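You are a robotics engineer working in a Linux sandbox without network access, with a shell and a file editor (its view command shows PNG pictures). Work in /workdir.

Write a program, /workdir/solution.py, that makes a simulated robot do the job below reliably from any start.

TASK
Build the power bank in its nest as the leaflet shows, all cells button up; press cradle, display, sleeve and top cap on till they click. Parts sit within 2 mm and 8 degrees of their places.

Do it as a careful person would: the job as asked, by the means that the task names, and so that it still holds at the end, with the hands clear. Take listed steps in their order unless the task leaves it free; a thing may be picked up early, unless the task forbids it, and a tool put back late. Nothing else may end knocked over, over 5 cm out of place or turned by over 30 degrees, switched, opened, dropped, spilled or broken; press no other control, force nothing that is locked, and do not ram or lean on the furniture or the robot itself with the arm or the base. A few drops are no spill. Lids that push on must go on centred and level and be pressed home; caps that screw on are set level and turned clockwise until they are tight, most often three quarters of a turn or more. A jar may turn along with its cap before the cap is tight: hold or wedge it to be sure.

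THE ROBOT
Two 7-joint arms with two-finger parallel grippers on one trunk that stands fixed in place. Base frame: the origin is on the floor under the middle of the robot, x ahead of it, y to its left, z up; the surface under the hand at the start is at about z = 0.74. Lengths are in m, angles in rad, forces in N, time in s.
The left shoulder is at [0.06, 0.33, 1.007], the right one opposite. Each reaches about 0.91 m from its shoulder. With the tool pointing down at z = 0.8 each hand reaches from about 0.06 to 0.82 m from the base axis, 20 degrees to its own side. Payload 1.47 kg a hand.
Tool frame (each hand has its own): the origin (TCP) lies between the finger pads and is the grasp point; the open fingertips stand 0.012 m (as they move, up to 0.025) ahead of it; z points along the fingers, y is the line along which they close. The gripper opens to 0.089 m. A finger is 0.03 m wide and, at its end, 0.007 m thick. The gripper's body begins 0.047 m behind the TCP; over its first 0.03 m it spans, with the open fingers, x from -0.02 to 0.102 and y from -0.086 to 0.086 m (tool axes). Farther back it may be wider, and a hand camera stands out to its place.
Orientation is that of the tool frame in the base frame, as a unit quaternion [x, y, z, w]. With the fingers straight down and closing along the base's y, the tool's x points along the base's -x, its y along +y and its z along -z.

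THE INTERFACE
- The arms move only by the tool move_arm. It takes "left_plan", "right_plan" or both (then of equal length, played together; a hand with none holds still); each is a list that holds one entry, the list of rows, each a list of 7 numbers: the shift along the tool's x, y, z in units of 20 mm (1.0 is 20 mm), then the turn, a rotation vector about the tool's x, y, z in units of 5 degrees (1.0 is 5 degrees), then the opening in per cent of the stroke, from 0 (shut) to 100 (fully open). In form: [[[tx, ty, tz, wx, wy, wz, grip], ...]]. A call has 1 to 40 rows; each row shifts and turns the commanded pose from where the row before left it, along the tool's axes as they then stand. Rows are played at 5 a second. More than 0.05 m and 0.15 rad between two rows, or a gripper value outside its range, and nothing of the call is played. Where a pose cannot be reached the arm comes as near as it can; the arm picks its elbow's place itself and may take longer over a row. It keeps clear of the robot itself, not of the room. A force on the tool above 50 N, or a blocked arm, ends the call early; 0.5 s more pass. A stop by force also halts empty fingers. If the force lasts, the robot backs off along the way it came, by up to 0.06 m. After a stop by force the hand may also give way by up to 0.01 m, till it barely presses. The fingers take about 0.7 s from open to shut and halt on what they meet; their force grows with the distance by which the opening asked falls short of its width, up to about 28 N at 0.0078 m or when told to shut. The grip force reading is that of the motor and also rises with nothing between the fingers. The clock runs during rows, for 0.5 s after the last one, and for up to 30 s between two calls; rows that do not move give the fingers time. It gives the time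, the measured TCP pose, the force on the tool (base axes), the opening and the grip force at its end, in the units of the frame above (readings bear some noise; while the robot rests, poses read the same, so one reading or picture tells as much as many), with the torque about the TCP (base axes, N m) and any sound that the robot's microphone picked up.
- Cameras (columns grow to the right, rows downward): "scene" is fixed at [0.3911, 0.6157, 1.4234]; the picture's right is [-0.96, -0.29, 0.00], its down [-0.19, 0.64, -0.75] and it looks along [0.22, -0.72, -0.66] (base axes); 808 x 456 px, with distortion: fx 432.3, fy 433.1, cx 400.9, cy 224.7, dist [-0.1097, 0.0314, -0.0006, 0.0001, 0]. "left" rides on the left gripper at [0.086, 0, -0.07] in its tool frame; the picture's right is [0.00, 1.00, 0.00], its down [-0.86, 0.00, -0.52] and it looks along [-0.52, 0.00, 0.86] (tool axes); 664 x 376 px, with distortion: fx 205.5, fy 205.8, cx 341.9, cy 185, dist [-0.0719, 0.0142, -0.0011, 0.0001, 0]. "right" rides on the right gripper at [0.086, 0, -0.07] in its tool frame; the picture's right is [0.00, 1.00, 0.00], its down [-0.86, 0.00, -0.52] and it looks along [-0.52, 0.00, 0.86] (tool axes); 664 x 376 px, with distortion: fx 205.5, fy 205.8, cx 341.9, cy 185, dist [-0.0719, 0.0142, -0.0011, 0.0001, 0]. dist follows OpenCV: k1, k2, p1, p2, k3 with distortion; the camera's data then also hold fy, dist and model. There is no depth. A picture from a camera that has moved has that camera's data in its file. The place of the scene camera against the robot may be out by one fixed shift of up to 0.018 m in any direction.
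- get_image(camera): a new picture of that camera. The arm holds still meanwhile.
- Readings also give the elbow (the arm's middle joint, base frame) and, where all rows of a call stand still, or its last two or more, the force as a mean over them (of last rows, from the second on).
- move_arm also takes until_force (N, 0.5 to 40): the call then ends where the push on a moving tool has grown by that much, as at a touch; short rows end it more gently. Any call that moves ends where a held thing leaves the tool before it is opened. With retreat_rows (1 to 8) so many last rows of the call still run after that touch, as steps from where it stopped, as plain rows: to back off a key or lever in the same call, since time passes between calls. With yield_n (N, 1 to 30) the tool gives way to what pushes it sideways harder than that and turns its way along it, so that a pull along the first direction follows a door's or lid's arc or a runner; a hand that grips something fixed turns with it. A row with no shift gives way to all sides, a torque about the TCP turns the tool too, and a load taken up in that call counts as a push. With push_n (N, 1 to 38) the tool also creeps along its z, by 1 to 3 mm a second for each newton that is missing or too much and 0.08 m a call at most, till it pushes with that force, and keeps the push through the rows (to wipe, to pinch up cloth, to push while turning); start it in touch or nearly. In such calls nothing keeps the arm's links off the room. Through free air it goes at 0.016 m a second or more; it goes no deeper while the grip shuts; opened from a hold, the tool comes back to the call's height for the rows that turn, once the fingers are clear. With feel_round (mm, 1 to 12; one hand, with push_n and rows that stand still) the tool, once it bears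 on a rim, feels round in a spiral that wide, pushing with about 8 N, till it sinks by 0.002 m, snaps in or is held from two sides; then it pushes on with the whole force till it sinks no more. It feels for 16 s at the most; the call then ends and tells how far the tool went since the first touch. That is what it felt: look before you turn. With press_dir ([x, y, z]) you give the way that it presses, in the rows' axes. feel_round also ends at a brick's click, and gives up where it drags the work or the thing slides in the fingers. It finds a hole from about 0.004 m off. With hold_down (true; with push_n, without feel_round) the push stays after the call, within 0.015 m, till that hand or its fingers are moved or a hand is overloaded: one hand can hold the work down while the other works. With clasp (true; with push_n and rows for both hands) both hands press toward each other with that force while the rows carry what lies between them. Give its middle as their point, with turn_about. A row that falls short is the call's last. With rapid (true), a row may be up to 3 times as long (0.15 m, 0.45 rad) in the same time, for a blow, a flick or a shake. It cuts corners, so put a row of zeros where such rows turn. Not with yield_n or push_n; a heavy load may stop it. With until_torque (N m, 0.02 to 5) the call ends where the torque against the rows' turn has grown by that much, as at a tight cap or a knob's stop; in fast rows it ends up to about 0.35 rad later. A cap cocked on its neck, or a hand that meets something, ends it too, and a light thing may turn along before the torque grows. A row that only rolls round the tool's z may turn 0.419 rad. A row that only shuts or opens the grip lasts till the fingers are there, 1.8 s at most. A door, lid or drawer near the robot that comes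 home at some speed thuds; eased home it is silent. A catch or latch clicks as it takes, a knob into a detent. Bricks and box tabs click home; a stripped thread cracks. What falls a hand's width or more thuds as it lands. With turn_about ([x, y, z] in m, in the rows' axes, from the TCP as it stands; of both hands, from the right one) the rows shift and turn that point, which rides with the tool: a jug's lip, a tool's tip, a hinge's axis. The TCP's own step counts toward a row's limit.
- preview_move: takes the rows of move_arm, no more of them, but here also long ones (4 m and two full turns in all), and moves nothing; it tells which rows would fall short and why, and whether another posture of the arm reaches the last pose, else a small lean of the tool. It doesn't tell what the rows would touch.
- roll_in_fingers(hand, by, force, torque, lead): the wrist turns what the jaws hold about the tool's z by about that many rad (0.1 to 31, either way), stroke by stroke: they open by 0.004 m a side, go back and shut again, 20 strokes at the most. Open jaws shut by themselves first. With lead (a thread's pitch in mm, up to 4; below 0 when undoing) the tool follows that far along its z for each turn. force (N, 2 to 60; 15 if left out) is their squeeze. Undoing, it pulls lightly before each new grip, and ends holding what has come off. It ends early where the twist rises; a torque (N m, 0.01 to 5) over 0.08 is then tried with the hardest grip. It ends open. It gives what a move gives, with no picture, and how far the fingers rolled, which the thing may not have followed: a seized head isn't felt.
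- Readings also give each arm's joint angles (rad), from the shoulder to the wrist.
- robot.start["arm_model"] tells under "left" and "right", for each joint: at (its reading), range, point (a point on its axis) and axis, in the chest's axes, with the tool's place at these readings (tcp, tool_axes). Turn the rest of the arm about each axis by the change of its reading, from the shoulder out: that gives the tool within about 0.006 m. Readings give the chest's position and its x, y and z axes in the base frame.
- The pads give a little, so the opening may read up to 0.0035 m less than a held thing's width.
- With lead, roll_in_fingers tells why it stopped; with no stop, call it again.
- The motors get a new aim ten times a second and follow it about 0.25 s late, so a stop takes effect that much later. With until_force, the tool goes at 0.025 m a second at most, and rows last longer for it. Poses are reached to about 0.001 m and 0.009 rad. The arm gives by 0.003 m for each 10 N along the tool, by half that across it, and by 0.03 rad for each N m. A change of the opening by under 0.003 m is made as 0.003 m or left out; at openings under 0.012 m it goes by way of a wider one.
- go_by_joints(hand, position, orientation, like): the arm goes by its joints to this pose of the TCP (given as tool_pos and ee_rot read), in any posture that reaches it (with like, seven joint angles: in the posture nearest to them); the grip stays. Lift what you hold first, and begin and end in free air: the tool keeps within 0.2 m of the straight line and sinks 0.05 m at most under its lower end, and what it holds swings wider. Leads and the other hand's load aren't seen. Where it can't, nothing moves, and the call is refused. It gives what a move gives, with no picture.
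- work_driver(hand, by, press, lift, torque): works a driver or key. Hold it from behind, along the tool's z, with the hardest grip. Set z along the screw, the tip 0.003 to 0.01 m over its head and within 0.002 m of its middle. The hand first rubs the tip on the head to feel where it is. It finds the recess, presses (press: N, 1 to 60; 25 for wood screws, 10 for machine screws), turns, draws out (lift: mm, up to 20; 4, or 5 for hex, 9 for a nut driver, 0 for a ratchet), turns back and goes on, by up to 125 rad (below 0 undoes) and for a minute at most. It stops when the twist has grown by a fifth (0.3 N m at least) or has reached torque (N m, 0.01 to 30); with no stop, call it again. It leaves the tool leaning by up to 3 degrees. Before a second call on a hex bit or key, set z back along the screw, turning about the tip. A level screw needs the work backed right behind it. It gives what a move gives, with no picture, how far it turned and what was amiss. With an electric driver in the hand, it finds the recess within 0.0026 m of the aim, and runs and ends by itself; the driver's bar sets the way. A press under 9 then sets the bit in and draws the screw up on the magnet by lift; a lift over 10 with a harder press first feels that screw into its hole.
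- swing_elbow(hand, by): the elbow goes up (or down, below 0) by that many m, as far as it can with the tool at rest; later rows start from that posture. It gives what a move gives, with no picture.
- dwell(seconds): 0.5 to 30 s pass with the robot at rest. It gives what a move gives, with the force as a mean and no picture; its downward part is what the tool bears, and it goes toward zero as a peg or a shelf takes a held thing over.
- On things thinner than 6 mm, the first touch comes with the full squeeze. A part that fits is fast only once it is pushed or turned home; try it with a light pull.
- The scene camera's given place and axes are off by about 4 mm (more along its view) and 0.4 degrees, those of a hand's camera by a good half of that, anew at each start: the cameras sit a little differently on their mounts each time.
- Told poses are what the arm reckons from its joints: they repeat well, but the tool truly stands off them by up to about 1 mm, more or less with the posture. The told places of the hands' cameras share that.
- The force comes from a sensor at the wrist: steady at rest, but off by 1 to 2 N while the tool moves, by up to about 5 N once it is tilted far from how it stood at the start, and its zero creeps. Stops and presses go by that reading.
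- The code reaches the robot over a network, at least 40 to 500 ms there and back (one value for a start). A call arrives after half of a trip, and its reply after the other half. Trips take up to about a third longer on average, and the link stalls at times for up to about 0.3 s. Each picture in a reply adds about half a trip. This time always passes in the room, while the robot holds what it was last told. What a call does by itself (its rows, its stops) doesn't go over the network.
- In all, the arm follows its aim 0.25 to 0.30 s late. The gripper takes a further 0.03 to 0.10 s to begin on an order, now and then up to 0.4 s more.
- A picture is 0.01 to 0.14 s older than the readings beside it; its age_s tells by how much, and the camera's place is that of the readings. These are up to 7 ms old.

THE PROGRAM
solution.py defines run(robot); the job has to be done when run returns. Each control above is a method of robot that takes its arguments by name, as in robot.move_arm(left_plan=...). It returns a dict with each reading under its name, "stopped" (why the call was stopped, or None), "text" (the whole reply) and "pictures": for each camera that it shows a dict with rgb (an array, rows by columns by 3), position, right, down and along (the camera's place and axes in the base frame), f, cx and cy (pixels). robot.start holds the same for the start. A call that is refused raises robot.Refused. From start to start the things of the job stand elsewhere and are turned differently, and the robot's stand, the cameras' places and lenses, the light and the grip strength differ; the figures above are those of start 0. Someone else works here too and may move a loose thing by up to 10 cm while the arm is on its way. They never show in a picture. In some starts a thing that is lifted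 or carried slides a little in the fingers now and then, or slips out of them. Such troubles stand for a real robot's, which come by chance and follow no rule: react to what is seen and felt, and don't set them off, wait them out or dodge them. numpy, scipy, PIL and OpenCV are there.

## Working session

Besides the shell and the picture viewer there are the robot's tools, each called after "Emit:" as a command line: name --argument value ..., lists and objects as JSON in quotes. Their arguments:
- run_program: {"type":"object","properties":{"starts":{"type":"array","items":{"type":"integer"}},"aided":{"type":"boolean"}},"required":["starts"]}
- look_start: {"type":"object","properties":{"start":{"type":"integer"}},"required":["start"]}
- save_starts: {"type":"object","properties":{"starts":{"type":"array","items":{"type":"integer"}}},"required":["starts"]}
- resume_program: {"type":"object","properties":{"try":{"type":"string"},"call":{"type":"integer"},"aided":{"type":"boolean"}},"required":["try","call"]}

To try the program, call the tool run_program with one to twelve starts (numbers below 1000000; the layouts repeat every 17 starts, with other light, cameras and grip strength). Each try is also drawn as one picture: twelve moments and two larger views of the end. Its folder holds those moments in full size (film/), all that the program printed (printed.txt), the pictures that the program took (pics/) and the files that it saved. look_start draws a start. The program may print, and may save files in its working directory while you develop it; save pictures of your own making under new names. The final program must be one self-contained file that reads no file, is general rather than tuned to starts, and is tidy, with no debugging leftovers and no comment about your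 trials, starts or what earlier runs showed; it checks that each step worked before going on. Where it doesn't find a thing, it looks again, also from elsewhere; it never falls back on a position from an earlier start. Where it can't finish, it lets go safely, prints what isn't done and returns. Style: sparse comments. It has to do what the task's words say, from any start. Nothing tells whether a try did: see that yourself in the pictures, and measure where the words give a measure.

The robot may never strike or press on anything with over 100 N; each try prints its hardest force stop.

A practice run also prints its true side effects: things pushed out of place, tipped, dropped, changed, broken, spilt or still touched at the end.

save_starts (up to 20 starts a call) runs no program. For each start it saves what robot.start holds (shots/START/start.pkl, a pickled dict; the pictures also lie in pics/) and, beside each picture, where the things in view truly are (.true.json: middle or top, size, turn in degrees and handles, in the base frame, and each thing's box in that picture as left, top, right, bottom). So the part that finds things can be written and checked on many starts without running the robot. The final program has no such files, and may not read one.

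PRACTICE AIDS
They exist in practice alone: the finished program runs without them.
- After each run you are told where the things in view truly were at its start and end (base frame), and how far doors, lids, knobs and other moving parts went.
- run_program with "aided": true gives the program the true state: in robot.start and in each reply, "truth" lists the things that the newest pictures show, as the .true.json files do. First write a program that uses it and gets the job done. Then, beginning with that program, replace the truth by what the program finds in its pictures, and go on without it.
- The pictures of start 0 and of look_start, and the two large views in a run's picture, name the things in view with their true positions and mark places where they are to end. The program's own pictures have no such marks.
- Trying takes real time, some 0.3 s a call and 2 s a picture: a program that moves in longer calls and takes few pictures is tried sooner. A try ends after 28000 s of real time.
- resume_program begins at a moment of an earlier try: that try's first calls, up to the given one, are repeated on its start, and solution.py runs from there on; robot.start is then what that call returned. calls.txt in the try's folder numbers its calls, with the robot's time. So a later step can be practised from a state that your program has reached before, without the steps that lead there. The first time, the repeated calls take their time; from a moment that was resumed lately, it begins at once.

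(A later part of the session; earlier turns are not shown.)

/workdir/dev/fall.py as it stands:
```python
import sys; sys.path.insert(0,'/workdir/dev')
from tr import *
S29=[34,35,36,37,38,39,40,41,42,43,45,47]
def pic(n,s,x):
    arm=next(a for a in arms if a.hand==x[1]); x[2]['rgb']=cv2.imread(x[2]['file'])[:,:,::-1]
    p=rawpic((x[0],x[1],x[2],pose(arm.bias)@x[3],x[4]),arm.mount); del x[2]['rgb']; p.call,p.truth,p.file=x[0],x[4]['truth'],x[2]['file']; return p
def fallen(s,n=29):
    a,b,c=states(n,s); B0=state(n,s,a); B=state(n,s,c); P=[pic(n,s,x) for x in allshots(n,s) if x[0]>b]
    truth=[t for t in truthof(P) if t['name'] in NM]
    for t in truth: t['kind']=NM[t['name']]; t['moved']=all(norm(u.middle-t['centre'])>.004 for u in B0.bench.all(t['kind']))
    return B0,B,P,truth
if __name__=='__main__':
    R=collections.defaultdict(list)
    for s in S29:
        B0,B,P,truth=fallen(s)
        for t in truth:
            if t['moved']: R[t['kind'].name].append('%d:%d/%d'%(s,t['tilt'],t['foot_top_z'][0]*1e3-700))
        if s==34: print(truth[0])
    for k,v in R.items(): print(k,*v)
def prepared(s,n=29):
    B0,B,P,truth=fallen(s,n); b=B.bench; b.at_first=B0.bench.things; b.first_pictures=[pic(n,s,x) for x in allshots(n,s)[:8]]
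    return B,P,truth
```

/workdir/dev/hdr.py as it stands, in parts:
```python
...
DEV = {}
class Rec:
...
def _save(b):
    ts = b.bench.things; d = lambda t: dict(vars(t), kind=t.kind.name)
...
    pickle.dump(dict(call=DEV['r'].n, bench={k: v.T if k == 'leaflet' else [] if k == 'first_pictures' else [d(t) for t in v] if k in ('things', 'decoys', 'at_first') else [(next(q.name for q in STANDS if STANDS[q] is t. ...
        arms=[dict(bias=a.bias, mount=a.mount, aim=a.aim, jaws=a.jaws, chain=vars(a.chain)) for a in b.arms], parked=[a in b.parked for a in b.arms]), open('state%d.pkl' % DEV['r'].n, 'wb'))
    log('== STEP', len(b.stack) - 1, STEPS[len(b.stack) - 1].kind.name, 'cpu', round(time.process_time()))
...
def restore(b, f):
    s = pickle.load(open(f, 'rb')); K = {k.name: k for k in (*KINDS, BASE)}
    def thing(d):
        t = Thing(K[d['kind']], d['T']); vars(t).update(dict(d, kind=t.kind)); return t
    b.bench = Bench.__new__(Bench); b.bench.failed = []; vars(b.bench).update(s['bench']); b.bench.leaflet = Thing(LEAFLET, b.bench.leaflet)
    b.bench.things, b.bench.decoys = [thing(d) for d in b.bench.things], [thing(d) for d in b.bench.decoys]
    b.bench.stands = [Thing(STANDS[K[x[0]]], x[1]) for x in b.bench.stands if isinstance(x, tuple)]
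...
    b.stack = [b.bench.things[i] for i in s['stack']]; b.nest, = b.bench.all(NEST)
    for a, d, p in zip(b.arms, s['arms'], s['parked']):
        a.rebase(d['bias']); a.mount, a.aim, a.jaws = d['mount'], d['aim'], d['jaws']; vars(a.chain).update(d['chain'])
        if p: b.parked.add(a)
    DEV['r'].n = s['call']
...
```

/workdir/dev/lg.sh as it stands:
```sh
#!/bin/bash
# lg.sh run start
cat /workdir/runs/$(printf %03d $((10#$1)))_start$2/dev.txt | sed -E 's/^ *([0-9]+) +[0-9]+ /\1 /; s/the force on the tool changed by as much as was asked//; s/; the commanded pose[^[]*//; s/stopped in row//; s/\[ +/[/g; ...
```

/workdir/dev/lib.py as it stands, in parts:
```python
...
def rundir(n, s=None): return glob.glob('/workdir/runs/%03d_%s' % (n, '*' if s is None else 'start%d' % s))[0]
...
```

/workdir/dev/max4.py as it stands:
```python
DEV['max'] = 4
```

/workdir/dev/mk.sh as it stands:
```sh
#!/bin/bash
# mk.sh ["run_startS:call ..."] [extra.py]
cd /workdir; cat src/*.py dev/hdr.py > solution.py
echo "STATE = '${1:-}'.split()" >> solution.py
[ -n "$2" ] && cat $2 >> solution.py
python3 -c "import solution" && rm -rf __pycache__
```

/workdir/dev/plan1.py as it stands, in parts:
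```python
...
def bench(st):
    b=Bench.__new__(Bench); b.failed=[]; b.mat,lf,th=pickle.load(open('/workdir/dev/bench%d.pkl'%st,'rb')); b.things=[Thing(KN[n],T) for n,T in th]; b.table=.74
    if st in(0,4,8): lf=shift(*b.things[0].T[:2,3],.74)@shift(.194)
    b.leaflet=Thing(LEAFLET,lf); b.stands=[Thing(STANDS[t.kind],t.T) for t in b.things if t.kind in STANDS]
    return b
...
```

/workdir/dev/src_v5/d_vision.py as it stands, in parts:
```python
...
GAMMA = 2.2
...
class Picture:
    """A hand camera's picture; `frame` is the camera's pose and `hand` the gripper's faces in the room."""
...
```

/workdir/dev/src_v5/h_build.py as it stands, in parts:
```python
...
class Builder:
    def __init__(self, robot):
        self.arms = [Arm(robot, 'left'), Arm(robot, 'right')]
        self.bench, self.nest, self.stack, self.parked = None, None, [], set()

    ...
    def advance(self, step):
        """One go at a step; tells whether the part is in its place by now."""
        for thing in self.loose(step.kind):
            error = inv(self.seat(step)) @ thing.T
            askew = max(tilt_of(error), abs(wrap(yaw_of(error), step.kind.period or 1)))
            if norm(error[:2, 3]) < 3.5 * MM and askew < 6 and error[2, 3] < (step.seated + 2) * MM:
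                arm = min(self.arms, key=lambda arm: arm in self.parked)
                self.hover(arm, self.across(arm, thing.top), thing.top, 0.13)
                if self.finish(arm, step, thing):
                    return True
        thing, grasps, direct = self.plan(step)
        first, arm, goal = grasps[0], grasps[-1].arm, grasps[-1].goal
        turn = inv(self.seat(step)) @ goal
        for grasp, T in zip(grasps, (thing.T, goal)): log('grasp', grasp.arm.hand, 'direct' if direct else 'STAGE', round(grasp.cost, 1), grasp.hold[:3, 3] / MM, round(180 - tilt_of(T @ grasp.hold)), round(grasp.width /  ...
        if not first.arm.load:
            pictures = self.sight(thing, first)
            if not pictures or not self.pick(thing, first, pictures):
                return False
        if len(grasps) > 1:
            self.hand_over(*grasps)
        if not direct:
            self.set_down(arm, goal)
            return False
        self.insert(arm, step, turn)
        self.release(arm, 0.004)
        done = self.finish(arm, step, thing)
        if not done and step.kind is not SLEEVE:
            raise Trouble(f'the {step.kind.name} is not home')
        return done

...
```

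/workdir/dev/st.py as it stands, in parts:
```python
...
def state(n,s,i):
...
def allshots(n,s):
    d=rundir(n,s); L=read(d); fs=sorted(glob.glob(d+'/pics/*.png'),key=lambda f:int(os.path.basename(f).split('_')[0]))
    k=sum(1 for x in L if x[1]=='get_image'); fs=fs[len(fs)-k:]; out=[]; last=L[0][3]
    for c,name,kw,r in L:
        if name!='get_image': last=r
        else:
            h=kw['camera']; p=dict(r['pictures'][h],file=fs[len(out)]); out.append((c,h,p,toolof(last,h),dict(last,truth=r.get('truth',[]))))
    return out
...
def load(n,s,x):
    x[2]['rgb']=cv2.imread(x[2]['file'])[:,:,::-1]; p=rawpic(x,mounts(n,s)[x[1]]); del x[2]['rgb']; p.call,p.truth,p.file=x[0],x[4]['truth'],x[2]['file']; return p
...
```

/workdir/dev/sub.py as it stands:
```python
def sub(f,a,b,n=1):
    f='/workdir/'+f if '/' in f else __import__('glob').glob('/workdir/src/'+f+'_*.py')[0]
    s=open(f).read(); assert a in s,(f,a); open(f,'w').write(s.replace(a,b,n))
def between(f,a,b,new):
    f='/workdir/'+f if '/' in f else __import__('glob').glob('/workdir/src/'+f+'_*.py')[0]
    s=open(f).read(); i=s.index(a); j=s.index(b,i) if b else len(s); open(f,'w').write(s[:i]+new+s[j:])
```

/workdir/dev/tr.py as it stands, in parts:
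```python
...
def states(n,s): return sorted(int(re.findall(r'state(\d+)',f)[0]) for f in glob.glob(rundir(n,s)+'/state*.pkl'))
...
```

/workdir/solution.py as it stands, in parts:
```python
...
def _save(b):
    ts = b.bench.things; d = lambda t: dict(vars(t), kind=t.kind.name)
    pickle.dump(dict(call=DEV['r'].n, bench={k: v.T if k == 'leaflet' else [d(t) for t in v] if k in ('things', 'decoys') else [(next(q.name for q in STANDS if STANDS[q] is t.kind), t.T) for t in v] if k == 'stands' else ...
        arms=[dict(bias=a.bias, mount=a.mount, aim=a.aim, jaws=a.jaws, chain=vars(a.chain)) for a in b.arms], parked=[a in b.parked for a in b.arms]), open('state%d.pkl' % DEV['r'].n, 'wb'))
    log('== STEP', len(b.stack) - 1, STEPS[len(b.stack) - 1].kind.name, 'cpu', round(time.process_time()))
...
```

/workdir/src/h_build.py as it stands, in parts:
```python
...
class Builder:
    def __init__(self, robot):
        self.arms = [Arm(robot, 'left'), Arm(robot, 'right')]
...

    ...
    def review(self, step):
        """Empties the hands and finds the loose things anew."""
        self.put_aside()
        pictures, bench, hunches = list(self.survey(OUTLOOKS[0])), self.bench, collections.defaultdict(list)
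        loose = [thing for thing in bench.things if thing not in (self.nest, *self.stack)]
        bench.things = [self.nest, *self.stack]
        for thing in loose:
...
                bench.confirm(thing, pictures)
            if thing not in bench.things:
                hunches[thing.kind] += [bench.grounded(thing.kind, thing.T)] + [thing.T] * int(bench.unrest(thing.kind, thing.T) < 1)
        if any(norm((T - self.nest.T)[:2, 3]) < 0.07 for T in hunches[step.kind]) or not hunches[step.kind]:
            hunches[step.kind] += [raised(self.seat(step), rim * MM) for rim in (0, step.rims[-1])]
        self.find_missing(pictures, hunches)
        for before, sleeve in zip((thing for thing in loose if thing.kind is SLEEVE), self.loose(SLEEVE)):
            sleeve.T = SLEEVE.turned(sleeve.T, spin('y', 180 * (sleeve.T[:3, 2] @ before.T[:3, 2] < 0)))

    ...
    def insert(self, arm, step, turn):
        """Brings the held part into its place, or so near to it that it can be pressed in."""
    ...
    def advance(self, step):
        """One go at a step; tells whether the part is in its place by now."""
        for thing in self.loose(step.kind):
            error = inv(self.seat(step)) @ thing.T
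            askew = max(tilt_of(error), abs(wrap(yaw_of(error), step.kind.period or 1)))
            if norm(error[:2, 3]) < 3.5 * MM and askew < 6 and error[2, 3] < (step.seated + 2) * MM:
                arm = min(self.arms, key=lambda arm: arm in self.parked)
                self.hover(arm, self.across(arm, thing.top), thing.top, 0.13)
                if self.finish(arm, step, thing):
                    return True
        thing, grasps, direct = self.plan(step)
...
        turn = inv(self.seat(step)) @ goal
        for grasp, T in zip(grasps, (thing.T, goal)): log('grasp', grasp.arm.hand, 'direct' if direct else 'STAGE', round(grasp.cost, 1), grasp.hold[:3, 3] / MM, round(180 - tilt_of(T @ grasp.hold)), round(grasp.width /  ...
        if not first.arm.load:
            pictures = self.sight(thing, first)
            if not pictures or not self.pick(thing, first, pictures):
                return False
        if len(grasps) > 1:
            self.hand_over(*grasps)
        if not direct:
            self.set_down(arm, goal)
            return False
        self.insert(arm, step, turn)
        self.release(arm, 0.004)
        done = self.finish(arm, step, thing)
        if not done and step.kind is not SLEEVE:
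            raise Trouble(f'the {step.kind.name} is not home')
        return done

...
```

```bash
cd /workdir && cat > /tmp/e.py <<'EOF'
import sys; sys.path.insert(0,'/workdir/dev')
from sub import *
sub('h',"self.bench, self.nest, self.stack, self.parked = None, None, [], set()","self.bench, self.nest, self.handled, self.stack, self.parked = None, None, None, [], set()")
sub('h',"            if not thing.lost:\n                bench.confirm","            if not thing.lost and thing is not self.handled:\n                bench.confirm")
sub('h',"""        first, arm, goal = grasps[0], grasps[-1].arm, grasps[-1].goal
""","""        self.handled, first, arm, goal = thing, grasps[0], grasps[-1].arm, grasps[-1].goal
""")
sub('dev/hdr.py',"""    pickle.dump(dict(call=DEV['r'].n, bench={k: v.T if k == 'leaflet' else [d(t) for t in v] if k in ('things', 'decoys') else""",
"""    if not os.path.exists('first.pkl'): pickle.dump([dict(vars(p), light=np.round(255 * (p.light / 255) ** (1 / GAMMA)).astype(np.uint8)) for p in b.bench.first_pictures], open('first.pkl', 'wb'))
    pickle.dump(dict(call=DEV['r'].n, bench={k: v.T if k == 'leaflet' else [] if k == 'first_pictures' else [d(t) for t in v] if k in ('things', 'decoys', 'at_first') else""")
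sub('dev/hdr.py',"""    b.stack = [b.bench""","""    folder = os.path.dirname(f); b.bench.first_pictures = []
    first = min((int(x[5:-4]), x) for x in os.listdir(folder) if x.startswith('state'))[1]
    b.bench.at_first = [thing(d) for d in s['bench'].get('at_first') or pickle.load(open(folder + '/' + first, 'rb'))['bench']['things']]
    for d in pickle.load(open(folder + '/first.pkl', 'rb')):
        p = Picture.__new__(Picture); vars(p).update(dict(d, light=255 * (d['light'].astype(np.float32) / 255) ** GAMMA)); b.bench.first_pictures.append(p)
    b.stack = [b.bench""")
EOF
python3 /tmp/e.py
cat > dev/first.py <<'EOF'
import sys; sys.path.insert(0,'/workdir/dev')
from fall import *
a=list(map(int,sys.argv[1:]))
for n,s in zip(a[::2],a[1::2]):
    state(n,s,states(n,s)[0]); P=[load(n,s,x) for x in allshots(n,s)[:8]]
    pickle.dump([dict({k:v for k,v in vars(p).items() if k not in('call','truth','file')},light=np.round(255*(p.light/255)**(1/GAMMA)).astype(np.uint8)) for p in P],open(rundir(n,s)+'/first.pkl','wb'))
EOF
python3 dev/first.py 25 18 25 28 17 15; ls -la runs/025_start18/first.pkl; W=110 dev/lg.sh 025 28 | awk '$1>=370' | head -30; cat dev/max2.py
```

```text
-rw-r--r-- 1 agent agent 6081662 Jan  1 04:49 runs/025_start18/first.pkl
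370 gripped 9.0 [-0.19 -0.34 -0.03] [0.3 -0.3 0.1]
375 in hand button [0.7 0.67 0.68 -0.29] [-0.14 -0.02 -0.01 0.03 0. -0.]
375 track charging board 0.41 [-0.22 0.08 0.04 0.1] [0.09 0.55 -0.06]
377 in hand button [0.59 0.56 0.56 -0.35] [-0.19 -0. -0.02 0.01 0. -0.]
378 lower [0.01 -0.42 -0.37] [0.3 -0.1 0.8]
380 track charging board 0.56 [0.63 0.11 -0.01 0.68] [0.72 0.66 0.62]
380 inspect button 0.7 [0.03 -0.43 -0.26 0.29 -0.4 0.]
380 == STEP 16 sleeve cpu 82
380 grasp left STAGE 42.7 [42.9 5.69 93.34] 45 2
386 sight sleeve 0.66 [-0.67 -0.62 0.63 0.36 -0.27 1.12] [444.87 -30.59 768.67] 90.4 2
388 last look 0.68 [-0.07 0.01 -0.21 0.08 -0.22 0.64]
390 gripped 1.6 [0.54 -0.1 0.57] [0.6 0.3 0.]
395 in hand sleeve [0.44 0.42 0.4 0.39] [0.29 0. 0.04 -0.16 0.61 -0.05]
397 set down [-1.23 0.35 -1.16] [1.1 -0.2 0.8]
398 == STEP 16 sleeve cpu 86
398 grasp left direct 0.9 [-0. 0. 85.05] 0 47
401 sight sleeve 0.44 [1.5 1.8 -0.05 -0. -0. 0.72] [598.63 113.24 787.3] 0.0 1
403 last look 0.45 [0.07 1.06 -0.03 0.37 -0. -0.32]
404 gripped 57.6 [-0.2 0.35 -17.98] [0.5 0. 1.]
405 TROUBLE the sleeve was missed
432 == STEP 16 sleeve cpu 91
432 grasp left direct 0.9 [-0. 0. 85.05] 0 47
437 sight sleeve 0.73 [0.03 0.53 -0.44 -0. -0. 0.27] [592.69 106.91 786.91] 0.0 1
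439 last look 0.59 [0.54 -0.61 -0.17 -0.08 -0.37 0.11]
441 gripped 46.7 [-0.27 0.13 0.22] [0.9 0.3 0.6]
446 in hand sleeve [0.61 0.58 0.6 0.57] [0.25 -0.1 0.47 0.01 0.4 0.05]
446 track spacer 0.46 [0.03 0.3 0. -0.69] [0.58 0.82 -0.65]
448 in hand sleeve [0.63 0.6 0.6 0.58] [-0.13 -0.03 0.16 0.09 0.04 -0.]
449 lower [-0.36 0.38 -0.23] [0.3 0. 0.8]
450 push [570.49 -33.66 2.57] 0.3 [-0.8 0.5 5.7] 0 
DEV['max'] = 2
```

```bash
cd /workdir && cp -r src dev/src_v6 && dev/mk.sh "025_start18:406 025_start28:380 017_start15:351" dev/max4.py
```

```text
(no output)
```

Emit:
resume_program --try "025_start18" --call 406 --aided true

```text
start 18: the program ran to its end; ended at 880 s after 113 calls; force stops 0; side effects: none; picture: runs/030_start18/film.png
truly, at the start (base frame, m): contact plate middle [0.495, 0.145, 0.755], turned -90.0 degrees; lithium cell middle [0.621, -0.125, 0.778], turned 166.0 degrees; lithium cell middle [0.732, 0.035, 0.778], turned -178.0 degrees; lithium cell middle [0.568, -0.186, 0.778], turned -28.0 degrees; lithium cell middle [0.73, -0.246, 0.778], turned 179.0 degrees; lithium cell middle [0.729, -0.12, 0.778], turned 6.0 degrees; lithium cell middle [0.621, -0.05, 0.778], turned 30.0 degrees; lithium cell middle [0.61, -0.183, 0.778], turned 136.0 degrees; lithium cell middle [0.685, -0.253, 0.778], turned 19.0 degrees; cell spacer middle [0.671, 0.054, 0.756], turned -61.0 degrees; contact bar middle [0.485, 0.27, 0.758], turned -90.0 degrees; contact bar middle [0.53, 0.27, 0.758], turned -90.0 degrees; charging board middle [0.6, 0.27, 0.76], turned -90.0 degrees; power button cap middle [0.733, 0.192, 0.751], turned 35.0 degrees; cell cradle middle [0.65, 0.159, 0.76], turned 111.0 degrees; charge display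 middle [0.652, 0.362, 0.749], turned -114.0 degrees
truly, at the end (base frame, m): charging board middle [0.571, 0.015, 0.837], turned -90.0 degrees; charge display middle [0.571, 0.009, 0.838], turned 90.0 degrees; metal sleeve middle [0.571, 0.015, 0.797], turned 90.0 degrees; top cap middle [0.571, 0.015, 0.841], turned -90.0 degrees
the power bank is built
```

```bash
cd /workdir && W=125 dev/lg.sh 030 18 | grep -v " push " | tail -70; cat runs/030_start18/quiet.txt | tail
```

```text
406 == STEP 16 sleeve cpu 0
406 grasp right direct 12.9 [-28. 22.86 41.] 0 82
406 grasp left direct 1.9 [8. 0. 85.05] 0 47
411 sight sleeve 0.56 [-0.01 -0.44 -0.02 0. -0.09 -0.] [505.22 -217.85 768.83] 90.0 1
413 last look 0.78 [-0.96 -0. 0.27 0.12 0.28 -0.11]
418 gripped 82.0 [-0.19 -0.5 0.53] [0.2 -0.4 0.7]
423 in hand sleeve [0.69 0.67 -0.3 -0.33] [-1.67 0.15 -0.22 0.04 1.2 -0.14]
426 offered 0.76 [0.87 0.32 -0. 0.03 0.19 -1.05] [0.3 -0.2 0.5]
428 offered 0.7 [0.05 0.04 0.61 -0.09 -0.04 -0.07] [0.1 -0.2 0.9]
430 gripped 46.8 [-0.32 0.21 0.34] [-0.2 0.8 0.5]
430 taken True [-0.2 0.8 0.5]
432 received 0.64 [-0.22 -0.14 -0.19 -0.1 -0.06 -0.17]
438 in hand sleeve [0.63 0.61 0.61 0.58] [0.04 0.09 -0.21 0.08 -0.21 0.08]
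438 track spacer 0.46 [0.02 0.22 -0. 0.11] [0.31 1.17 0.68]
440 in hand sleeve [0.64 0.61 0.62 0.59] [0.09 -0.01 -0.1 -0.09 0.12 -0.01]
441 lower [0.88 0.17 68.92] [0.6 -0.2 0.5]
442 FEEL [-0.82 -0.23 -0.08] [-0.9 1.6 4.5] 
462 REGRIP 46.8 [0.6 0.2 0.]
463 == STEP 16 sleeve cpu 17
463 grasp left direct 1.1 [-0.76 -0.58 0.66] 1 47
463 grasp right direct 0.7 [-0. 0. 85.05] 0 47
467 in hand sleeve [0.64 0.62 0.62 -0.37] [-0.77 0.15 0.09 -0.56 0.11 -0.11]
471 offered 0.7 [1.04 0.23 0.18 -0.05 0.34 0.02] [-0.6 0.9 1.3]
473 offered 0.66 [-0.1 0.17 0.3 0.12 -0.09 0.06] [-1. 0.9 1.]
475 gripped 46.8 [0.31 -0.06 0.27] [-0.9 0.7 2.]
475 taken True [-0.9 0.7 2.]
477 received 0.7 [-1.03 -0.05 1.19 0.47 0.05 -0.04]
484 in hand sleeve [0.47 0.51 0.48 0.49] SWUNG [1.42 0.2 0.54 -0.3 3.42 0.12]
484 track spacer 0.49 [-1.05 -0.81 0. 0.01] [-0.73 0.34 0.69]
486 in hand sleeve [0.62 0.59 0.59 0.57] [-0.01 0.04 0.09 -0.18 0.06 -0.01]
487 lower [0.37 -0.16 25.58] [-0.1 -0.8 0.5]
488 FEEL [-0.13 -1.56 1.18] [-0.3 -1.1 1.7] ): it sank and bears again, or is held fro
491 >>> heard: snap
493 == STEP 17 top cap cpu 21
493 grasp right direct 1.3 [8. 0. 29.05] 0 47
498 sight top cap 0.58 [-0.45 -0.06 0.62 0.03 0.67 -0.05] [452.47 -99.61 753.18] 0.7 2
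500 last look 0.54 [0.44 -0.41 0.08 -0. 0.12 0.06]
503 gripped 46.8 [0.25 0.13 0.05] [-0.1 0.2 1.]
508 in hand top cap [0.57 0.54 0.55 0.53] [-0.15 0.06 0.25 -0.03 0.9 0.14]
508 track spacer 0.51 [-0.72 0.14 0.03 -0.78] [-1.46 0.47 -0.09]
510 in hand top cap [0.51 0.49 0.5 0.47] [-0. -0.12 0.19 0.02 -0.33 -0.18]
511 lower [-0.07 -0.46 3.79] [-0.4 -0.3 0.5]
512 FEEL [0.63 -1.66 2.29] [-3.1 1.3 4.] 
515 >>> heard: snap
519 END cpu 23cat: runs/030_start18/quiet.txt: No such file or directory
```

```bash
cd /workdir && echo "DEV['max'] = 7" > dev/max7.py && dev/mk.sh "" dev/max7.py
```

```text
(no output)
```

Emit:
run_program --starts '[51,52,54,55,56,58,62,63,64,65,66,67]' --aided true

```text
start 51: the program ran to its end; ended at 991 s after 593 calls; force stops 0; side effects: none; picture: runs/031_start51/film.png
truly, at the start (base frame, m): contact plate middle [0.545, 0.095, 0.755], turned -90.0 degrees; lithium cell middle [0.636, -0.116, 0.778], turned -35.0 degrees; lithium cell middle [0.765, -0.083, 0.778], turned 90.0 degrees; lithium cell middle [0.702, -0.06, 0.778], turned 75.0 degrees; lithium cell middle [0.727, -0.321, 0.778], turned -96.0 degrees; lithium cell middle [0.611, -0.195, 0.778], turned 100.0 degrees; lithium cell middle [0.675, -0.224, 0.778], turned -164.0 degrees; lithium cell middle [0.777, -0.048, 0.778], turned -34.0 degrees; lithium cell middle [0.688, -0.343, 0.778], turned 12.0 degrees; cell spacer middle [0.702, 0.056, 0.756], turned 105.0 degrees; contact bar middle [0.535, 0.22, 0.758], turned -90.0 degrees; contact bar middle [0.58, 0.22, 0.758], turned -90.0 degrees; charging board middle [0.65, 0.22, 0.76], turned -90.0 degrees; cell cradle middle [0.62, 0.095, 0.76], turned -90.0 degrees; charge display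 middle [0.626, 0.318, 0.745], turned 22.0 degrees; metal sleeve middle [0.503, -0.089, 0.769], turned 53.0 degrees
truly, at the end (base frame, m): metal sleeve middle [0.62, -0.034, 0.797], turned 90.0 degrees; top cap middle [0.62, -0.034, 0.841], turned -90.0 degrees
the cradle is not to be seen in the nest; looking again
the charging board is not home; looking again
the top cap is not home; looking again
the power bank is built

start 52: the program ran to its end; ended at 1063 s after 513 calls; force stops 0; side effects: none; picture: runs/031_start52/film.png
truly, at the start (base frame, m): contact plate middle [0.495, 0.145, 0.755], turned -90.0 degrees; lithium cell middle [0.621, -0.125, 0.778], turned 166.0 degrees; lithium cell middle [0.732, 0.035, 0.778], turned -177.0 degrees; lithium cell middle [0.568, -0.186, 0.778], turned -28.0 degrees; lithium cell middle [0.73, -0.246, 0.778], turned 179.0 degrees; lithium cell middle [0.729, -0.12, 0.778], turned 6.0 degrees; lithium cell middle [0.621, -0.05, 0.778], turned 30.0 degrees; lithium cell middle [0.61, -0.183, 0.778], turned 137.0 degrees; lithium cell middle [0.685, -0.253, 0.778], turned 20.0 degrees; cell spacer middle [0.671, 0.054, 0.756], turned -60.0 degrees; contact bar middle [0.485, 0.27, 0.758], turned -90.0 degrees; contact bar middle [0.53, 0.27, 0.758], turned -90.0 degrees; charging board middle [0.6, 0.27, 0.76], turned -90.0 degrees; power button cap middle [0.733, 0.192, 0.751], turned 35.0 degrees; cell cradle middle [0.65, 0.159, 0.76], turned 111.0 degrees; charge display middle [0.652, 0.362, 0.749], turned -114.0 degrees
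truly, at the end (base frame, m): lithium cell middle [0.58, 0.046, 0.791], turned -179.0 degrees; lithium cell middle [0.56, 0.026, 0.791], turned -134.0 degrees; lithium cell middle [0.58, -0.015, 0.791], turned -90.0 degrees; lithium cell middle [0.56, 0.046, 0.791], turned 33.0 degrees; lithium cell middle [0.56, 0.005, 0.791], turned -180.0 degrees; lithium cell middle [0.56, -0.015, 0.791], turned 113.0 degrees; cell spacer middle [0.57, 0.016, 0.825], turned -90.0 degrees; charging board middle [0.571, 0.016, 0.837], turned -90.0 degrees; power button cap middle [0.665, 0.212, 0.751], turned 36.0 degrees; cell cradle middle [0.57, 0.015, 0.77], turned 90.0 degrees; charge display middle [0.571, 0.01, 0.838], turned -90.0 degrees; metal sleeve middle [0.505, -0.218, 0.769], turned -68.0 degrees; top cap middle [0.452, -0.1, 0.752], turned -135.0 degrees
the button has moved; looking again
the button cannot be taken hold of; looking again
the button cannot be taken hold of; looking again
the button cannot be taken hold of; looking again
the button cannot be taken hold of; looking again
the button cannot be taken hold of; looking again
the button cannot be taken hold of; looking again
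stopped: RuntimeError('enough')
not done: button, sleeve, top cap

start 54: the program ran to its end; ended at 822 s after 495 calls; force stops 0; side effects: none; picture: runs/031_start54/film.png
truly, at the start (base frame, m): contact plate middle [0.495, 0.095, 0.755], turned -90.0 degrees; lithium cell middle [0.571, 0.04, 0.778], turned -30.0 degrees; lithium cell middle [0.548, 0.088, 0.778], turned -88.0 degrees; lithium cell middle [0.699, 0.077, 0.778], turned -116.0 degrees; lithium cell middle [0.622, -0.334, 0.778], turned 42.0 degrees; lithium cell middle [0.69, 0.004, 0.778], turned 117.0 degrees; lithium cell middle [0.564, -0.166, 0.778], turned 149.0 degrees; lithium cell middle [0.614, -0.187, 0.778], turned 80.0 degrees; lithium cell middle [0.581, -0.42, 0.749], turned 177.0 degrees; cell spacer middle [0.65, 0.095, 0.756], turned -90.0 degrees; contact bar middle [0.485, 0.22, 0.758], turned -90.0 degrees; contact bar middle [0.53, 0.22, 0.758], turned -90.0 degrees; charging board middle [0.6, 0.22, 0.76], turned -90.0 degrees; cell cradle middle [0.68, -0.083, 0.76], turned 179.0 degrees; charge display middle [0.718, 0.318, 0.745], turned 83.0 degrees; metal sleeve middle [0.45, -0.187, 0.769], turned -139.0 degrees
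truly, at the end (base frame, m): charging board middle [0.57, -0.036, 0.837], turned -89.0 degrees; charge display middle [0.57, -0.042, 0.838], turned -89.0 degrees; metal sleeve middle [0.57, -0.035, 0.797], turned 91.0 degrees; top cap middle [0.57, -0.035, 0.841], turned -89.0 degrees
the power bank is built

start 55: the program ran to its end; ended at 996 s after 503 calls; force stops 0; side effects: none; picture: runs/031_start55/film.png
truly, at the start (base frame, m): contact plate middle [0.545, 0.045, 0.755], turned -90.0 degrees; lithium cell middle [0.775, -0.095, 0.778], turned 146.0 degrees; lithium cell middle [0.761, -0.001, 0.778], turned -5.0 degrees; lithium cell middle [0.786, -0.193, 0.778], turned -55.0 degrees; lithium cell middle [0.692, -0.359, 0.778], turned 8.0 degrees; lithium cell middle [0.753, -0.134, 0.778], turned 126.0 degrees; lithium cell middle [0.623, -0.222, 0.778], turned 160.0 degrees; lithium cell middle [0.718, -0.127, 0.778], turned 13.0 degrees; lithium cell middle [0.606, -0.321, 0.778], turned -102.0 degrees; cell spacer middle [0.747, 0.129, 0.756], turned -40.0 degrees; contact bar middle [0.535, 0.17, 0.758], turned -90.0 degrees; contact bar middle [0.58, 0.17, 0.758], turned -90.0 degrees; charging board middle [0.65, 0.17, 0.76], turned -90.0 degrees; cell cradle middle [0.642, 0.059, 0.76], turned 158.0 degrees; charge display middle [0.646, 0.236, 0.751], turned 112.0 degrees; metal sleeve middle [0.54, -0.196, 0.769], turned 115.0 degrees
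truly, at the end (base frame, m): lithium cell middle [0.63, -0.074, 0.791], turned -120.0 degrees; lithium cell middle [0.609, -0.095, 0.791], turned 2.0 degrees; lithium cell middle [0.784, -0.235, 0.755], turned 0.0 degrees; lithium cell middle [0.61, -0.115, 0.791], turned 61.0 degrees; lithium cell middle [0.609, -0.074, 0.791], turned 135.0 degrees; lithium cell middle [0.63, -0.054, 0.791], turned 116.0 degrees; lithium cell middle [0.609, -0.053, 0.791], turned -103.0 degrees; lithium cell middle [0.63, -0.094, 0.791], turned -107.0 degrees; cell spacer middle [0.747, 0.13, 0.756], turned -40.0 degrees; contact bar middle [0.535, 0.17, 0.758], turned -90.0 degrees; contact bar middle [0.58, 0.17, 0.758], turned -90.0 degrees; charging board middle [0.65, 0.17, 0.76], turned -90.0 degrees; cell cradle middle [0.62, -0.084, 0.77], turned 90.0 degrees; charge display middle [0.646, 0.236, 0.751], turned 112.0 degrees; metal sleeve middle [0.54, -0.196, 0.769], turned 115.0 degrees; top cap middle [0.436, -0.129, 0.746], turned -121.0 degrees
the cradle is not to be seen in the nest; looking again
the cell slipped out of the fingers; looking again
the cell does not go in; looking again
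the cell cannot be taken hold of; looking again
the cell cannot be taken hold of; looking again
the cell cannot be taken hold of; looking again
the cell cannot be taken hold of; looking again
stopped: RuntimeError('enough')
not done: cell, spacer, contact bar, contact bar, charging board, display, button, sleeve, top cap

start 56: the program ran to its end; ended at 696 s after 455 calls; force stops 0; side effects: none; picture: runs/031_start56/film.png
truly, at the start (base frame, m): contact plate middle [0.495, 0.145, 0.755], turned -90.0 degrees; lithium cell middle [0.629, 0.067, 0.778], turned -111.0 degrees; lithium cell middle [0.655, 0.01, 0.778], turned 27.0 degrees; lithium cell middle [0.578, -0.192, 0.778], turned 16.0 degrees; lithium cell middle [0.595, -0.284, 0.778], turned 51.0 degrees; lithium cell middle [0.621, -0.038, 0.778], turned -157.0 degrees; lithium cell middle [0.721, 0.029, 0.778], turned 168.0 degrees; lithium cell middle [0.734, -0.133, 0.778], turned -132.0 degrees; lithium cell middle [0.701, -0.251, 0.778], turned -141.0 degrees; cell spacer middle [0.654, 0.119, 0.756], turned -8.0 degrees; contact bar middle [0.485, 0.27, 0.758], turned -90.0 degrees; contact bar middle [0.53, 0.27, 0.758], turned -90.0 degrees; charging board middle [0.6, 0.27, 0.76], turned -90.0 degrees; power button cap middle [0.7, 0.206, 0.751], turned 96.0 degrees; cell cradle middle [0.57, 0.145, 0.76], turned -90.0 degrees; charge display middle [0.724, 0.284, 0.751], turned 171.0 degrees
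truly, at the end (base frame, m): cell spacer middle [0.57, 0.015, 0.825], turned -91.0 degrees; charging board middle [0.57, 0.015, 0.837], turned -91.0 degrees; charge display middle [0.57, 0.009, 0.838], turned 89.0 degrees; metal sleeve middle [0.57, 0.015, 0.797], turned 89.0 degrees; top cap middle [0.57, 0.015, 0.841], turned -91.0 degrees
the power bank is built

start 58: the program ran to its end; ended at 823 s after 513 calls; force stops 0; side effects: none; picture: runs/031_start58/film.png
truly, at the start (base frame, m): contact plate middle [0.495, 0.195, 0.755], turned -90.0 degrees; lithium cell middle [0.682, 0.147, 0.778], turned -170.0 degrees; lithium cell middle [0.608, -0.038, 0.778], turned 54.0 degrees; lithium cell middle [0.589, -0.134, 0.778], turned 159.0 degrees; lithium cell middle [0.584, -0.18, 0.778], turned 116.0 degrees; lithium cell middle [0.7, 0.183, 0.778], turned 116.0 degrees; lithium cell middle [0.737, -0.041, 0.778], turned -132.0 degrees; lithium cell middle [0.619, -0.009, 0.778], turned 18.0 degrees; lithium cell middle [0.719, -0.256, 0.778], turned 4.0 degrees; cell spacer middle [0.613, 0.215, 0.756], turned -32.0 degrees; contact bar middle [0.485, 0.32, 0.758], turned -90.0 degrees; contact bar middle [0.53, 0.32, 0.758], turned -90.0 degrees; charging board middle [0.6, 0.32, 0.76], turned -90.0 degrees; power button cap middle [0.617, 0.107, 0.751], turned -55.0 degrees; cell cradle middle [0.696, 0.073, 0.76], turned 7.0 degrees; charge display middle [0.641, 0.4, 0.751], turned -166.0 degrees
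truly, at the end (base frame, m): cell spacer middle [0.57, 0.065, 0.825], turned -89.0 degrees; charging board middle [0.57, 0.065, 0.837], turned -89.0 degrees; charge display middle [0.57, 0.059, 0.838], turned 91.0 degrees; metal sleeve middle [0.57, 0.065, 0.797], turned 91.0 degrees; top cap middle [0.57, 0.065, 0.841], turned -88.0 degrees
the cradle was missed; looking again
the power bank is built

start 62: the program ran to its end; ended at 955 s after 465 calls; force stops 0; side effects: none; picture: runs/031_start62/film.png
truly, at the start (base frame, m): contact plate middle [0.495, 0.095, 0.755], turned -90.0 degrees; lithium cell middle [0.698, -0.074, 0.778], turned -65.0 degrees; lithium cell middle [0.67, -0.027, 0.778], turned 118.0 degrees; lithium cell middle [0.564, -0.251, 0.778], turned -117.0 degrees; lithium cell middle [0.642, -0.335, 0.778], turned 79.0 degrees; lithium cell middle [0.692, 0.016, 0.778], turned 20.0 degrees; lithium cell middle [0.643, -0.07, 0.778], turned -130.0 degrees; lithium cell middle [0.717, -0.03, 0.778], turned -160.0 degrees; lithium cell middle [0.606, -0.32, 0.778], turned -101.0 degrees; cell spacer middle [0.69, 0.087, 0.756], turned 170.0 degrees; contact bar middle [0.485, 0.22, 0.758], turned -90.0 degrees; contact bar middle [0.53, 0.22, 0.758], turned -90.0 degrees; charging board middle [0.6, 0.22, 0.76], turned -90.0 degrees; power button cap middle [0.617, -0.009, 0.751], turned -63.0 degrees; cell cradle middle [0.589, 0.123, 0.76], turned 108.0 degrees; charge display middle [0.704, 0.222, 0.751], turned 148.0 degrees
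truly, at the end (base frame, m): charging board middle [0.57, -0.035, 0.837], turned -90.0 degrees; charge display middle [0.57, -0.041, 0.838], turned 91.0 degrees; metal sleeve middle [0.57, -0.035, 0.797], turned 90.0 degrees; top cap middle [0.57, -0.035, 0.841], turned -90.0 degrees
the power bank is built

start 63: the program ran to its end; ended at 629 s after 379 calls; force stops 0; side effects: none; picture: runs/031_start63/film.png
truly, at the start (base frame, m): contact plate middle [0.495, 0.145, 0.755], turned -90.0 degrees; lithium cell middle [0.556, -0.083, 0.778], turned -123.0 degrees; lithium cell middle [0.762, -0.024, 0.77], turned -13.0 degrees; lithium cell middle [0.574, -0.139, 0.778], turned 155.0 degrees; lithium cell middle [0.687, -0.26, 0.778], turned 178.0 degrees; lithium cell middle [0.688, 0.074, 0.778], turned -128.0 degrees; lithium cell middle [0.638, -0.04, 0.778], turned 47.0 degrees; lithium cell middle [0.738, 0.045, 0.778], turned -179.0 degrees; lithium cell middle [0.598, -0.268, 0.778], turned -55.0 degrees; cell spacer middle [0.701, 0.184, 0.756], turned -36.0 degrees; contact bar middle [0.485, 0.27, 0.758], turned -90.0 degrees; contact bar middle [0.53, 0.27, 0.758], turned -90.0 degrees; charging board middle [0.6, 0.27, 0.76], turned -90.0 degrees; cell cradle middle [0.57, 0.145, 0.76], turned -90.0 degrees; charge display middle [0.655, 0.281, 0.751], turned -173.0 degrees; metal sleeve middle [0.37, -0.023, 0.763], turned 7.0 degrees
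truly, at the end (base frame, m): lithium cell middle [0.58, 0.046, 0.791], turned -118.0 degrees; lithium cell middle [0.762, -0.024, 0.77], turned -13.0 degrees; lithium cell middle [0.58, 0.025, 0.791], turned 157.0 degrees; lithium cell middle [0.56, -0.015, 0.791], turned -133.0 degrees; lithium cell middle [0.56, 0.026, 0.791], turned -167.0 degrees; lithium cell middle [0.56, 0.046, 0.791], turned 52.0 degrees; lithium cell middle [0.56, 0.006, 0.791], turned -128.0 degrees; lithium cell middle [0.58, 0.006, 0.791], turned -52.0 degrees; cell spacer middle [0.701, 0.184, 0.756], turned -36.0 degrees; contact bar middle [0.485, 0.27, 0.758], turned -90.0 degrees; contact bar middle [0.53, 0.27, 0.758], turned -90.0 degrees; charging board middle [0.6, 0.27, 0.76], turned -90.0 degrees; cell cradle middle [0.57, 0.016, 0.77], turned -90.0 degrees; charge display middle [0.655, 0.281, 0.751], turned -173.0 degrees; metal sleeve middle [0.37, -0.023, 0.763], turned 7.0 degrees; top cap middle [0.443, -0.184, 0.752], turned -12.0 degrees
the cell cannot be taken hold of; looking again
the cell cannot be taken hold of; looking again
the cell cannot be taken hold of; looking again
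the cell cannot be taken hold of; looking again
the cell cannot be taken hold of; looking again
the cell cannot be taken hold of; looking again
the cell cannot be taken hold of; looking again
stopped: RuntimeError('enough')
not done: cell, spacer, contact bar, contact bar, charging board, display, button, sleeve, top cap

start 64: the program ran to its end; ended at 1096 s after 678 calls; force stops 0; side effects: pb cell4 on the floor; picture: runs/031_start64/film.png
truly, at the start (base frame, m): contact plate middle [0.545, 0.045, 0.755], turned -90.0 degrees; lithium cell middle [0.626, -0.19, 0.778], turned 23.0 degrees; lithium cell middle [0.64, -0.249, 0.778], turned -82.0 degrees; lithium cell middle [0.759, -0.131, 0.778], turned 54.0 degrees; lithium cell middle [0.643, -0.392, 0.778], turned -3.0 degrees; lithium cell middle [0.707, -0.073, 0.778], turned -50.0 degrees; lithium cell middle [0.66, -0.301, 0.778], turned -15.0 degrees; lithium cell middle [0.716, -0.017, 0.778], turned 75.0 degrees; lithium cell middle [0.783, -0.321, 0.778], turned -123.0 degrees; cell spacer middle [0.744, 0.064, 0.756], turned -115.0 degrees; contact bar middle [0.535, 0.17, 0.758], turned -90.0 degrees; contact bar middle [0.58, 0.17, 0.758], turned -90.0 degrees; charging board middle [0.65, 0.17, 0.76], turned -90.0 degrees; power button cap middle [0.775, -0.034, 0.751], turned 33.0 degrees; cell cradle middle [0.644, 0.072, 0.76], turned -101.0 degrees; charge display middle [0.727, 0.233, 0.751], turned -86.0 degrees
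truly, at the end (base frame, m): cell spacer middle [0.619, -0.084, 0.825], turned 90.0 degrees; charging board middle [0.619, -0.085, 0.837], turned -90.0 degrees; cell cradle middle [0.62, -0.084, 0.77], turned -90.0 degrees; charge display middle [0.619, -0.091, 0.838], turned -90.0 degrees; metal sleeve middle [0.62, -0.084, 0.797], turned 90.0 degrees; top cap middle [0.62, -0.084, 0.841], turned -90.0 degrees
the cradle is not to be seen in the nest; looking again
the cradle is not to be seen in the nest; looking again
the cell slipped out of the fingers; looking again
the spacer slipped out of the fingers; looking again
the power bank is built

start 65: the program ran to its end; ended at 729 s after 422 calls; force stops 0; side effects: none; picture: runs/031_start65/film.png
truly, at the start (base frame, m): contact plate middle [0.495, 0.095, 0.755], turned -90.0 degrees; lithium cell middle [0.734, 0.079, 0.778], turned -127.0 degrees; lithium cell middle [0.725, -0.051, 0.778], turned 130.0 degrees; lithium cell middle [0.58, -0.126, 0.778], turned 54.0 degrees; lithium cell middle [0.7, -0.343, 0.778], turned -163.0 degrees; lithium cell middle [0.622, -0.258, 0.778], turned -154.0 degrees; lithium cell middle [0.718, -0.104, 0.778], turned 72.0 degrees; lithium cell middle [0.636, 0.022, 0.778], turned -157.0 degrees; lithium cell middle [0.754, -0.324, 0.772], turned 111.0 degrees; cell spacer middle [0.634, -0.055, 0.756], turned 89.0 degrees; contact bar middle [0.485, 0.22, 0.758], turned -90.0 degrees; contact bar middle [0.53, 0.22, 0.758], turned -90.0 degrees; charging board middle [0.6, 0.22, 0.76], turned -90.0 degrees; power button cap middle [0.581, 0.159, 0.751], turned -46.0 degrees; cell cradle middle [0.57, 0.095, 0.76], turned -90.0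 degrees; charge display middle [0.579, 0.302, 0.751], turned -42.0 degrees
truly, at the end (base frame, m): lithium cell middle [0.559, -0.065, 0.791], turned -112.0 degrees; lithium cell middle [0.58, -0.066, 0.791], turned 113.0 degrees; cell spacer middle [0.57, -0.035, 0.825], turned 90.0 degrees; charging board middle [0.57, -0.035, 0.837], turned -90.0 degrees; cell cradle middle [0.57, -0.035, 0.77], turned -90.0 degrees; charge display middle [0.57, -0.041, 0.838], turned -90.0 degrees; metal sleeve middle [0.57, -0.035, 0.797], turned 90.0 degrees; top cap middle [0.57, -0.035, 0.841], turned -90.0 degrees
the power bank is built

start 66: the program ran to its end; ended at 1141 s after 725 calls; force stops 0; side effects: none; picture: runs/031_start66/film.png
truly, at the start (base frame, m): contact plate middle [0.495, 0.195, 0.755], turned -90.0 degrees; lithium cell middle [0.554, -0.087, 0.778], turned 111.0 degrees; lithium cell middle [0.692, 0.014, 0.778], turned 92.0 degrees; lithium cell middle [0.562, -0.051, 0.778], turned 162.0 degrees; lithium cell middle [0.739, -0.176, 0.778], turned -146.0 degrees; lithium cell middle [0.59, -0.089, 0.778], turned 86.0 degrees; lithium cell middle [0.731, -0.029, 0.778], turned 20.0 degrees; lithium cell middle [0.629, 0.1, 0.778], turned 104.0 degrees; lithium cell middle [0.647, -0.199, 0.778], turned -46.0 degrees; cell spacer middle [0.712, 0.144, 0.756], turned -71.0 degrees; contact bar middle [0.485, 0.32, 0.758], turned -90.0 degrees; contact bar middle [0.53, 0.32, 0.758], turned -90.0 degrees; charging board middle [0.6, 0.32, 0.76], turned -90.0 degrees; power button cap middle [0.727, 0.067, 0.751], turned 55.0 degrees; cell cradle middle [0.57, 0.195, 0.76], turned -90.0 degrees; charge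 display middle [0.72, 0.367, 0.751], turned 115.0 degrees
truly, at the end (base frame, m): cell spacer middle [0.571, 0.066, 0.825], turned -90.0 degrees; charging board middle [0.571, 0.066, 0.837], turned -90.0 degrees; power button cap middle [0.57, 0.037, 0.838], turned 10.0 degrees; charge display middle [0.571, 0.06, 0.838], turned 90.0 degrees; metal sleeve middle [0.57, 0.066, 0.797], turned 90.0 degrees; top cap middle [0.57, 0.066, 0.841], turned -90.0 degrees
the cell slipped out of the fingers; looking again
the cell slipped out of the fingers; looking again
the contact bar slipped out of the fingers; looking again
the sleeve slipped out of the fingers; looking again
the sleeve was missed; looking again
the power bank is built

start 67: the program ran to its end; ended at 971 s after 483 calls; force stops 0; side effects: none; picture: runs/031_start67/film.png
truly, at the start (base frame, m): contact plate middle [0.545, 0.195, 0.755], turned -90.0 degrees; lithium cell middle [0.746, 0.195, 0.778], turned -103.0 degrees; lithium cell middle [0.625, -0.087, 0.778], turned -12.0 degrees; lithium cell middle [0.778, 0.019, 0.778], turned -60.0 degrees; lithium cell middle [0.765, -0.252, 0.778], turned 154.0 degrees; lithium cell middle [0.731, 0.01, 0.778], turned -119.0 degrees; lithium cell middle [0.783, 0.107, 0.778], turned 99.0 degrees; lithium cell middle [0.615, -0.009, 0.778], turned -135.0 degrees; lithium cell middle [0.685, -0.257, 0.778], turned -172.0 degrees; cell spacer middle [0.709, 0.097, 0.756], turned 156.0 degrees; contact bar middle [0.535, 0.32, 0.758], turned -90.0 degrees; contact bar middle [0.58, 0.32, 0.758], turned -90.0 degrees; charging board middle [0.65, 0.32, 0.76], turned -90.0 degrees; cell cradle middle [0.62,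 0.195, 0.76], turned -90.0 degrees; charge display middle [0.707, 0.4, 0.751], turned -37.0 degrees; metal sleeve middle [0.544, -0.244, 0.769], turned 12.0 degrees
truly, at the end (base frame, m): lithium cell middle [0.61, 0.076, 0.791], turned 28.0 degrees; lithium cell middle [0.63, 0.096, 0.791], turned 150.0 degrees; lithium cell middle [0.609, 0.056, 0.791], turned -178.0 degrees; lithium cell middle [0.61, 0.096, 0.791], turned -90.0 degrees; lithium cell middle [0.609, 0.035, 0.791], turned -126.0 degrees; cell spacer middle [0.62, 0.066, 0.825], turned 90.0 degrees; charging board middle [0.62, 0.066, 0.837], turned -90.0 degrees; cell cradle middle [0.62, 0.066, 0.77], turned -90.0 degrees; metal sleeve middle [0.544, -0.244, 0.769], turned 12.0 degrees; top cap middle [0.534, 0.04, 0.752], turned 62.0 degrees
the display slipped out of the fingers; looking again
the display cannot be taken hold of; looking again
the display cannot be taken hold of; looking again
the display cannot be taken hold of; looking again
the display cannot be taken hold of; looking again
the display cannot be taken hold of; looking again
the display cannot be taken hold of; looking again
stopped: RuntimeError('enough')
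not done: display, button, sleeve, top cap
```

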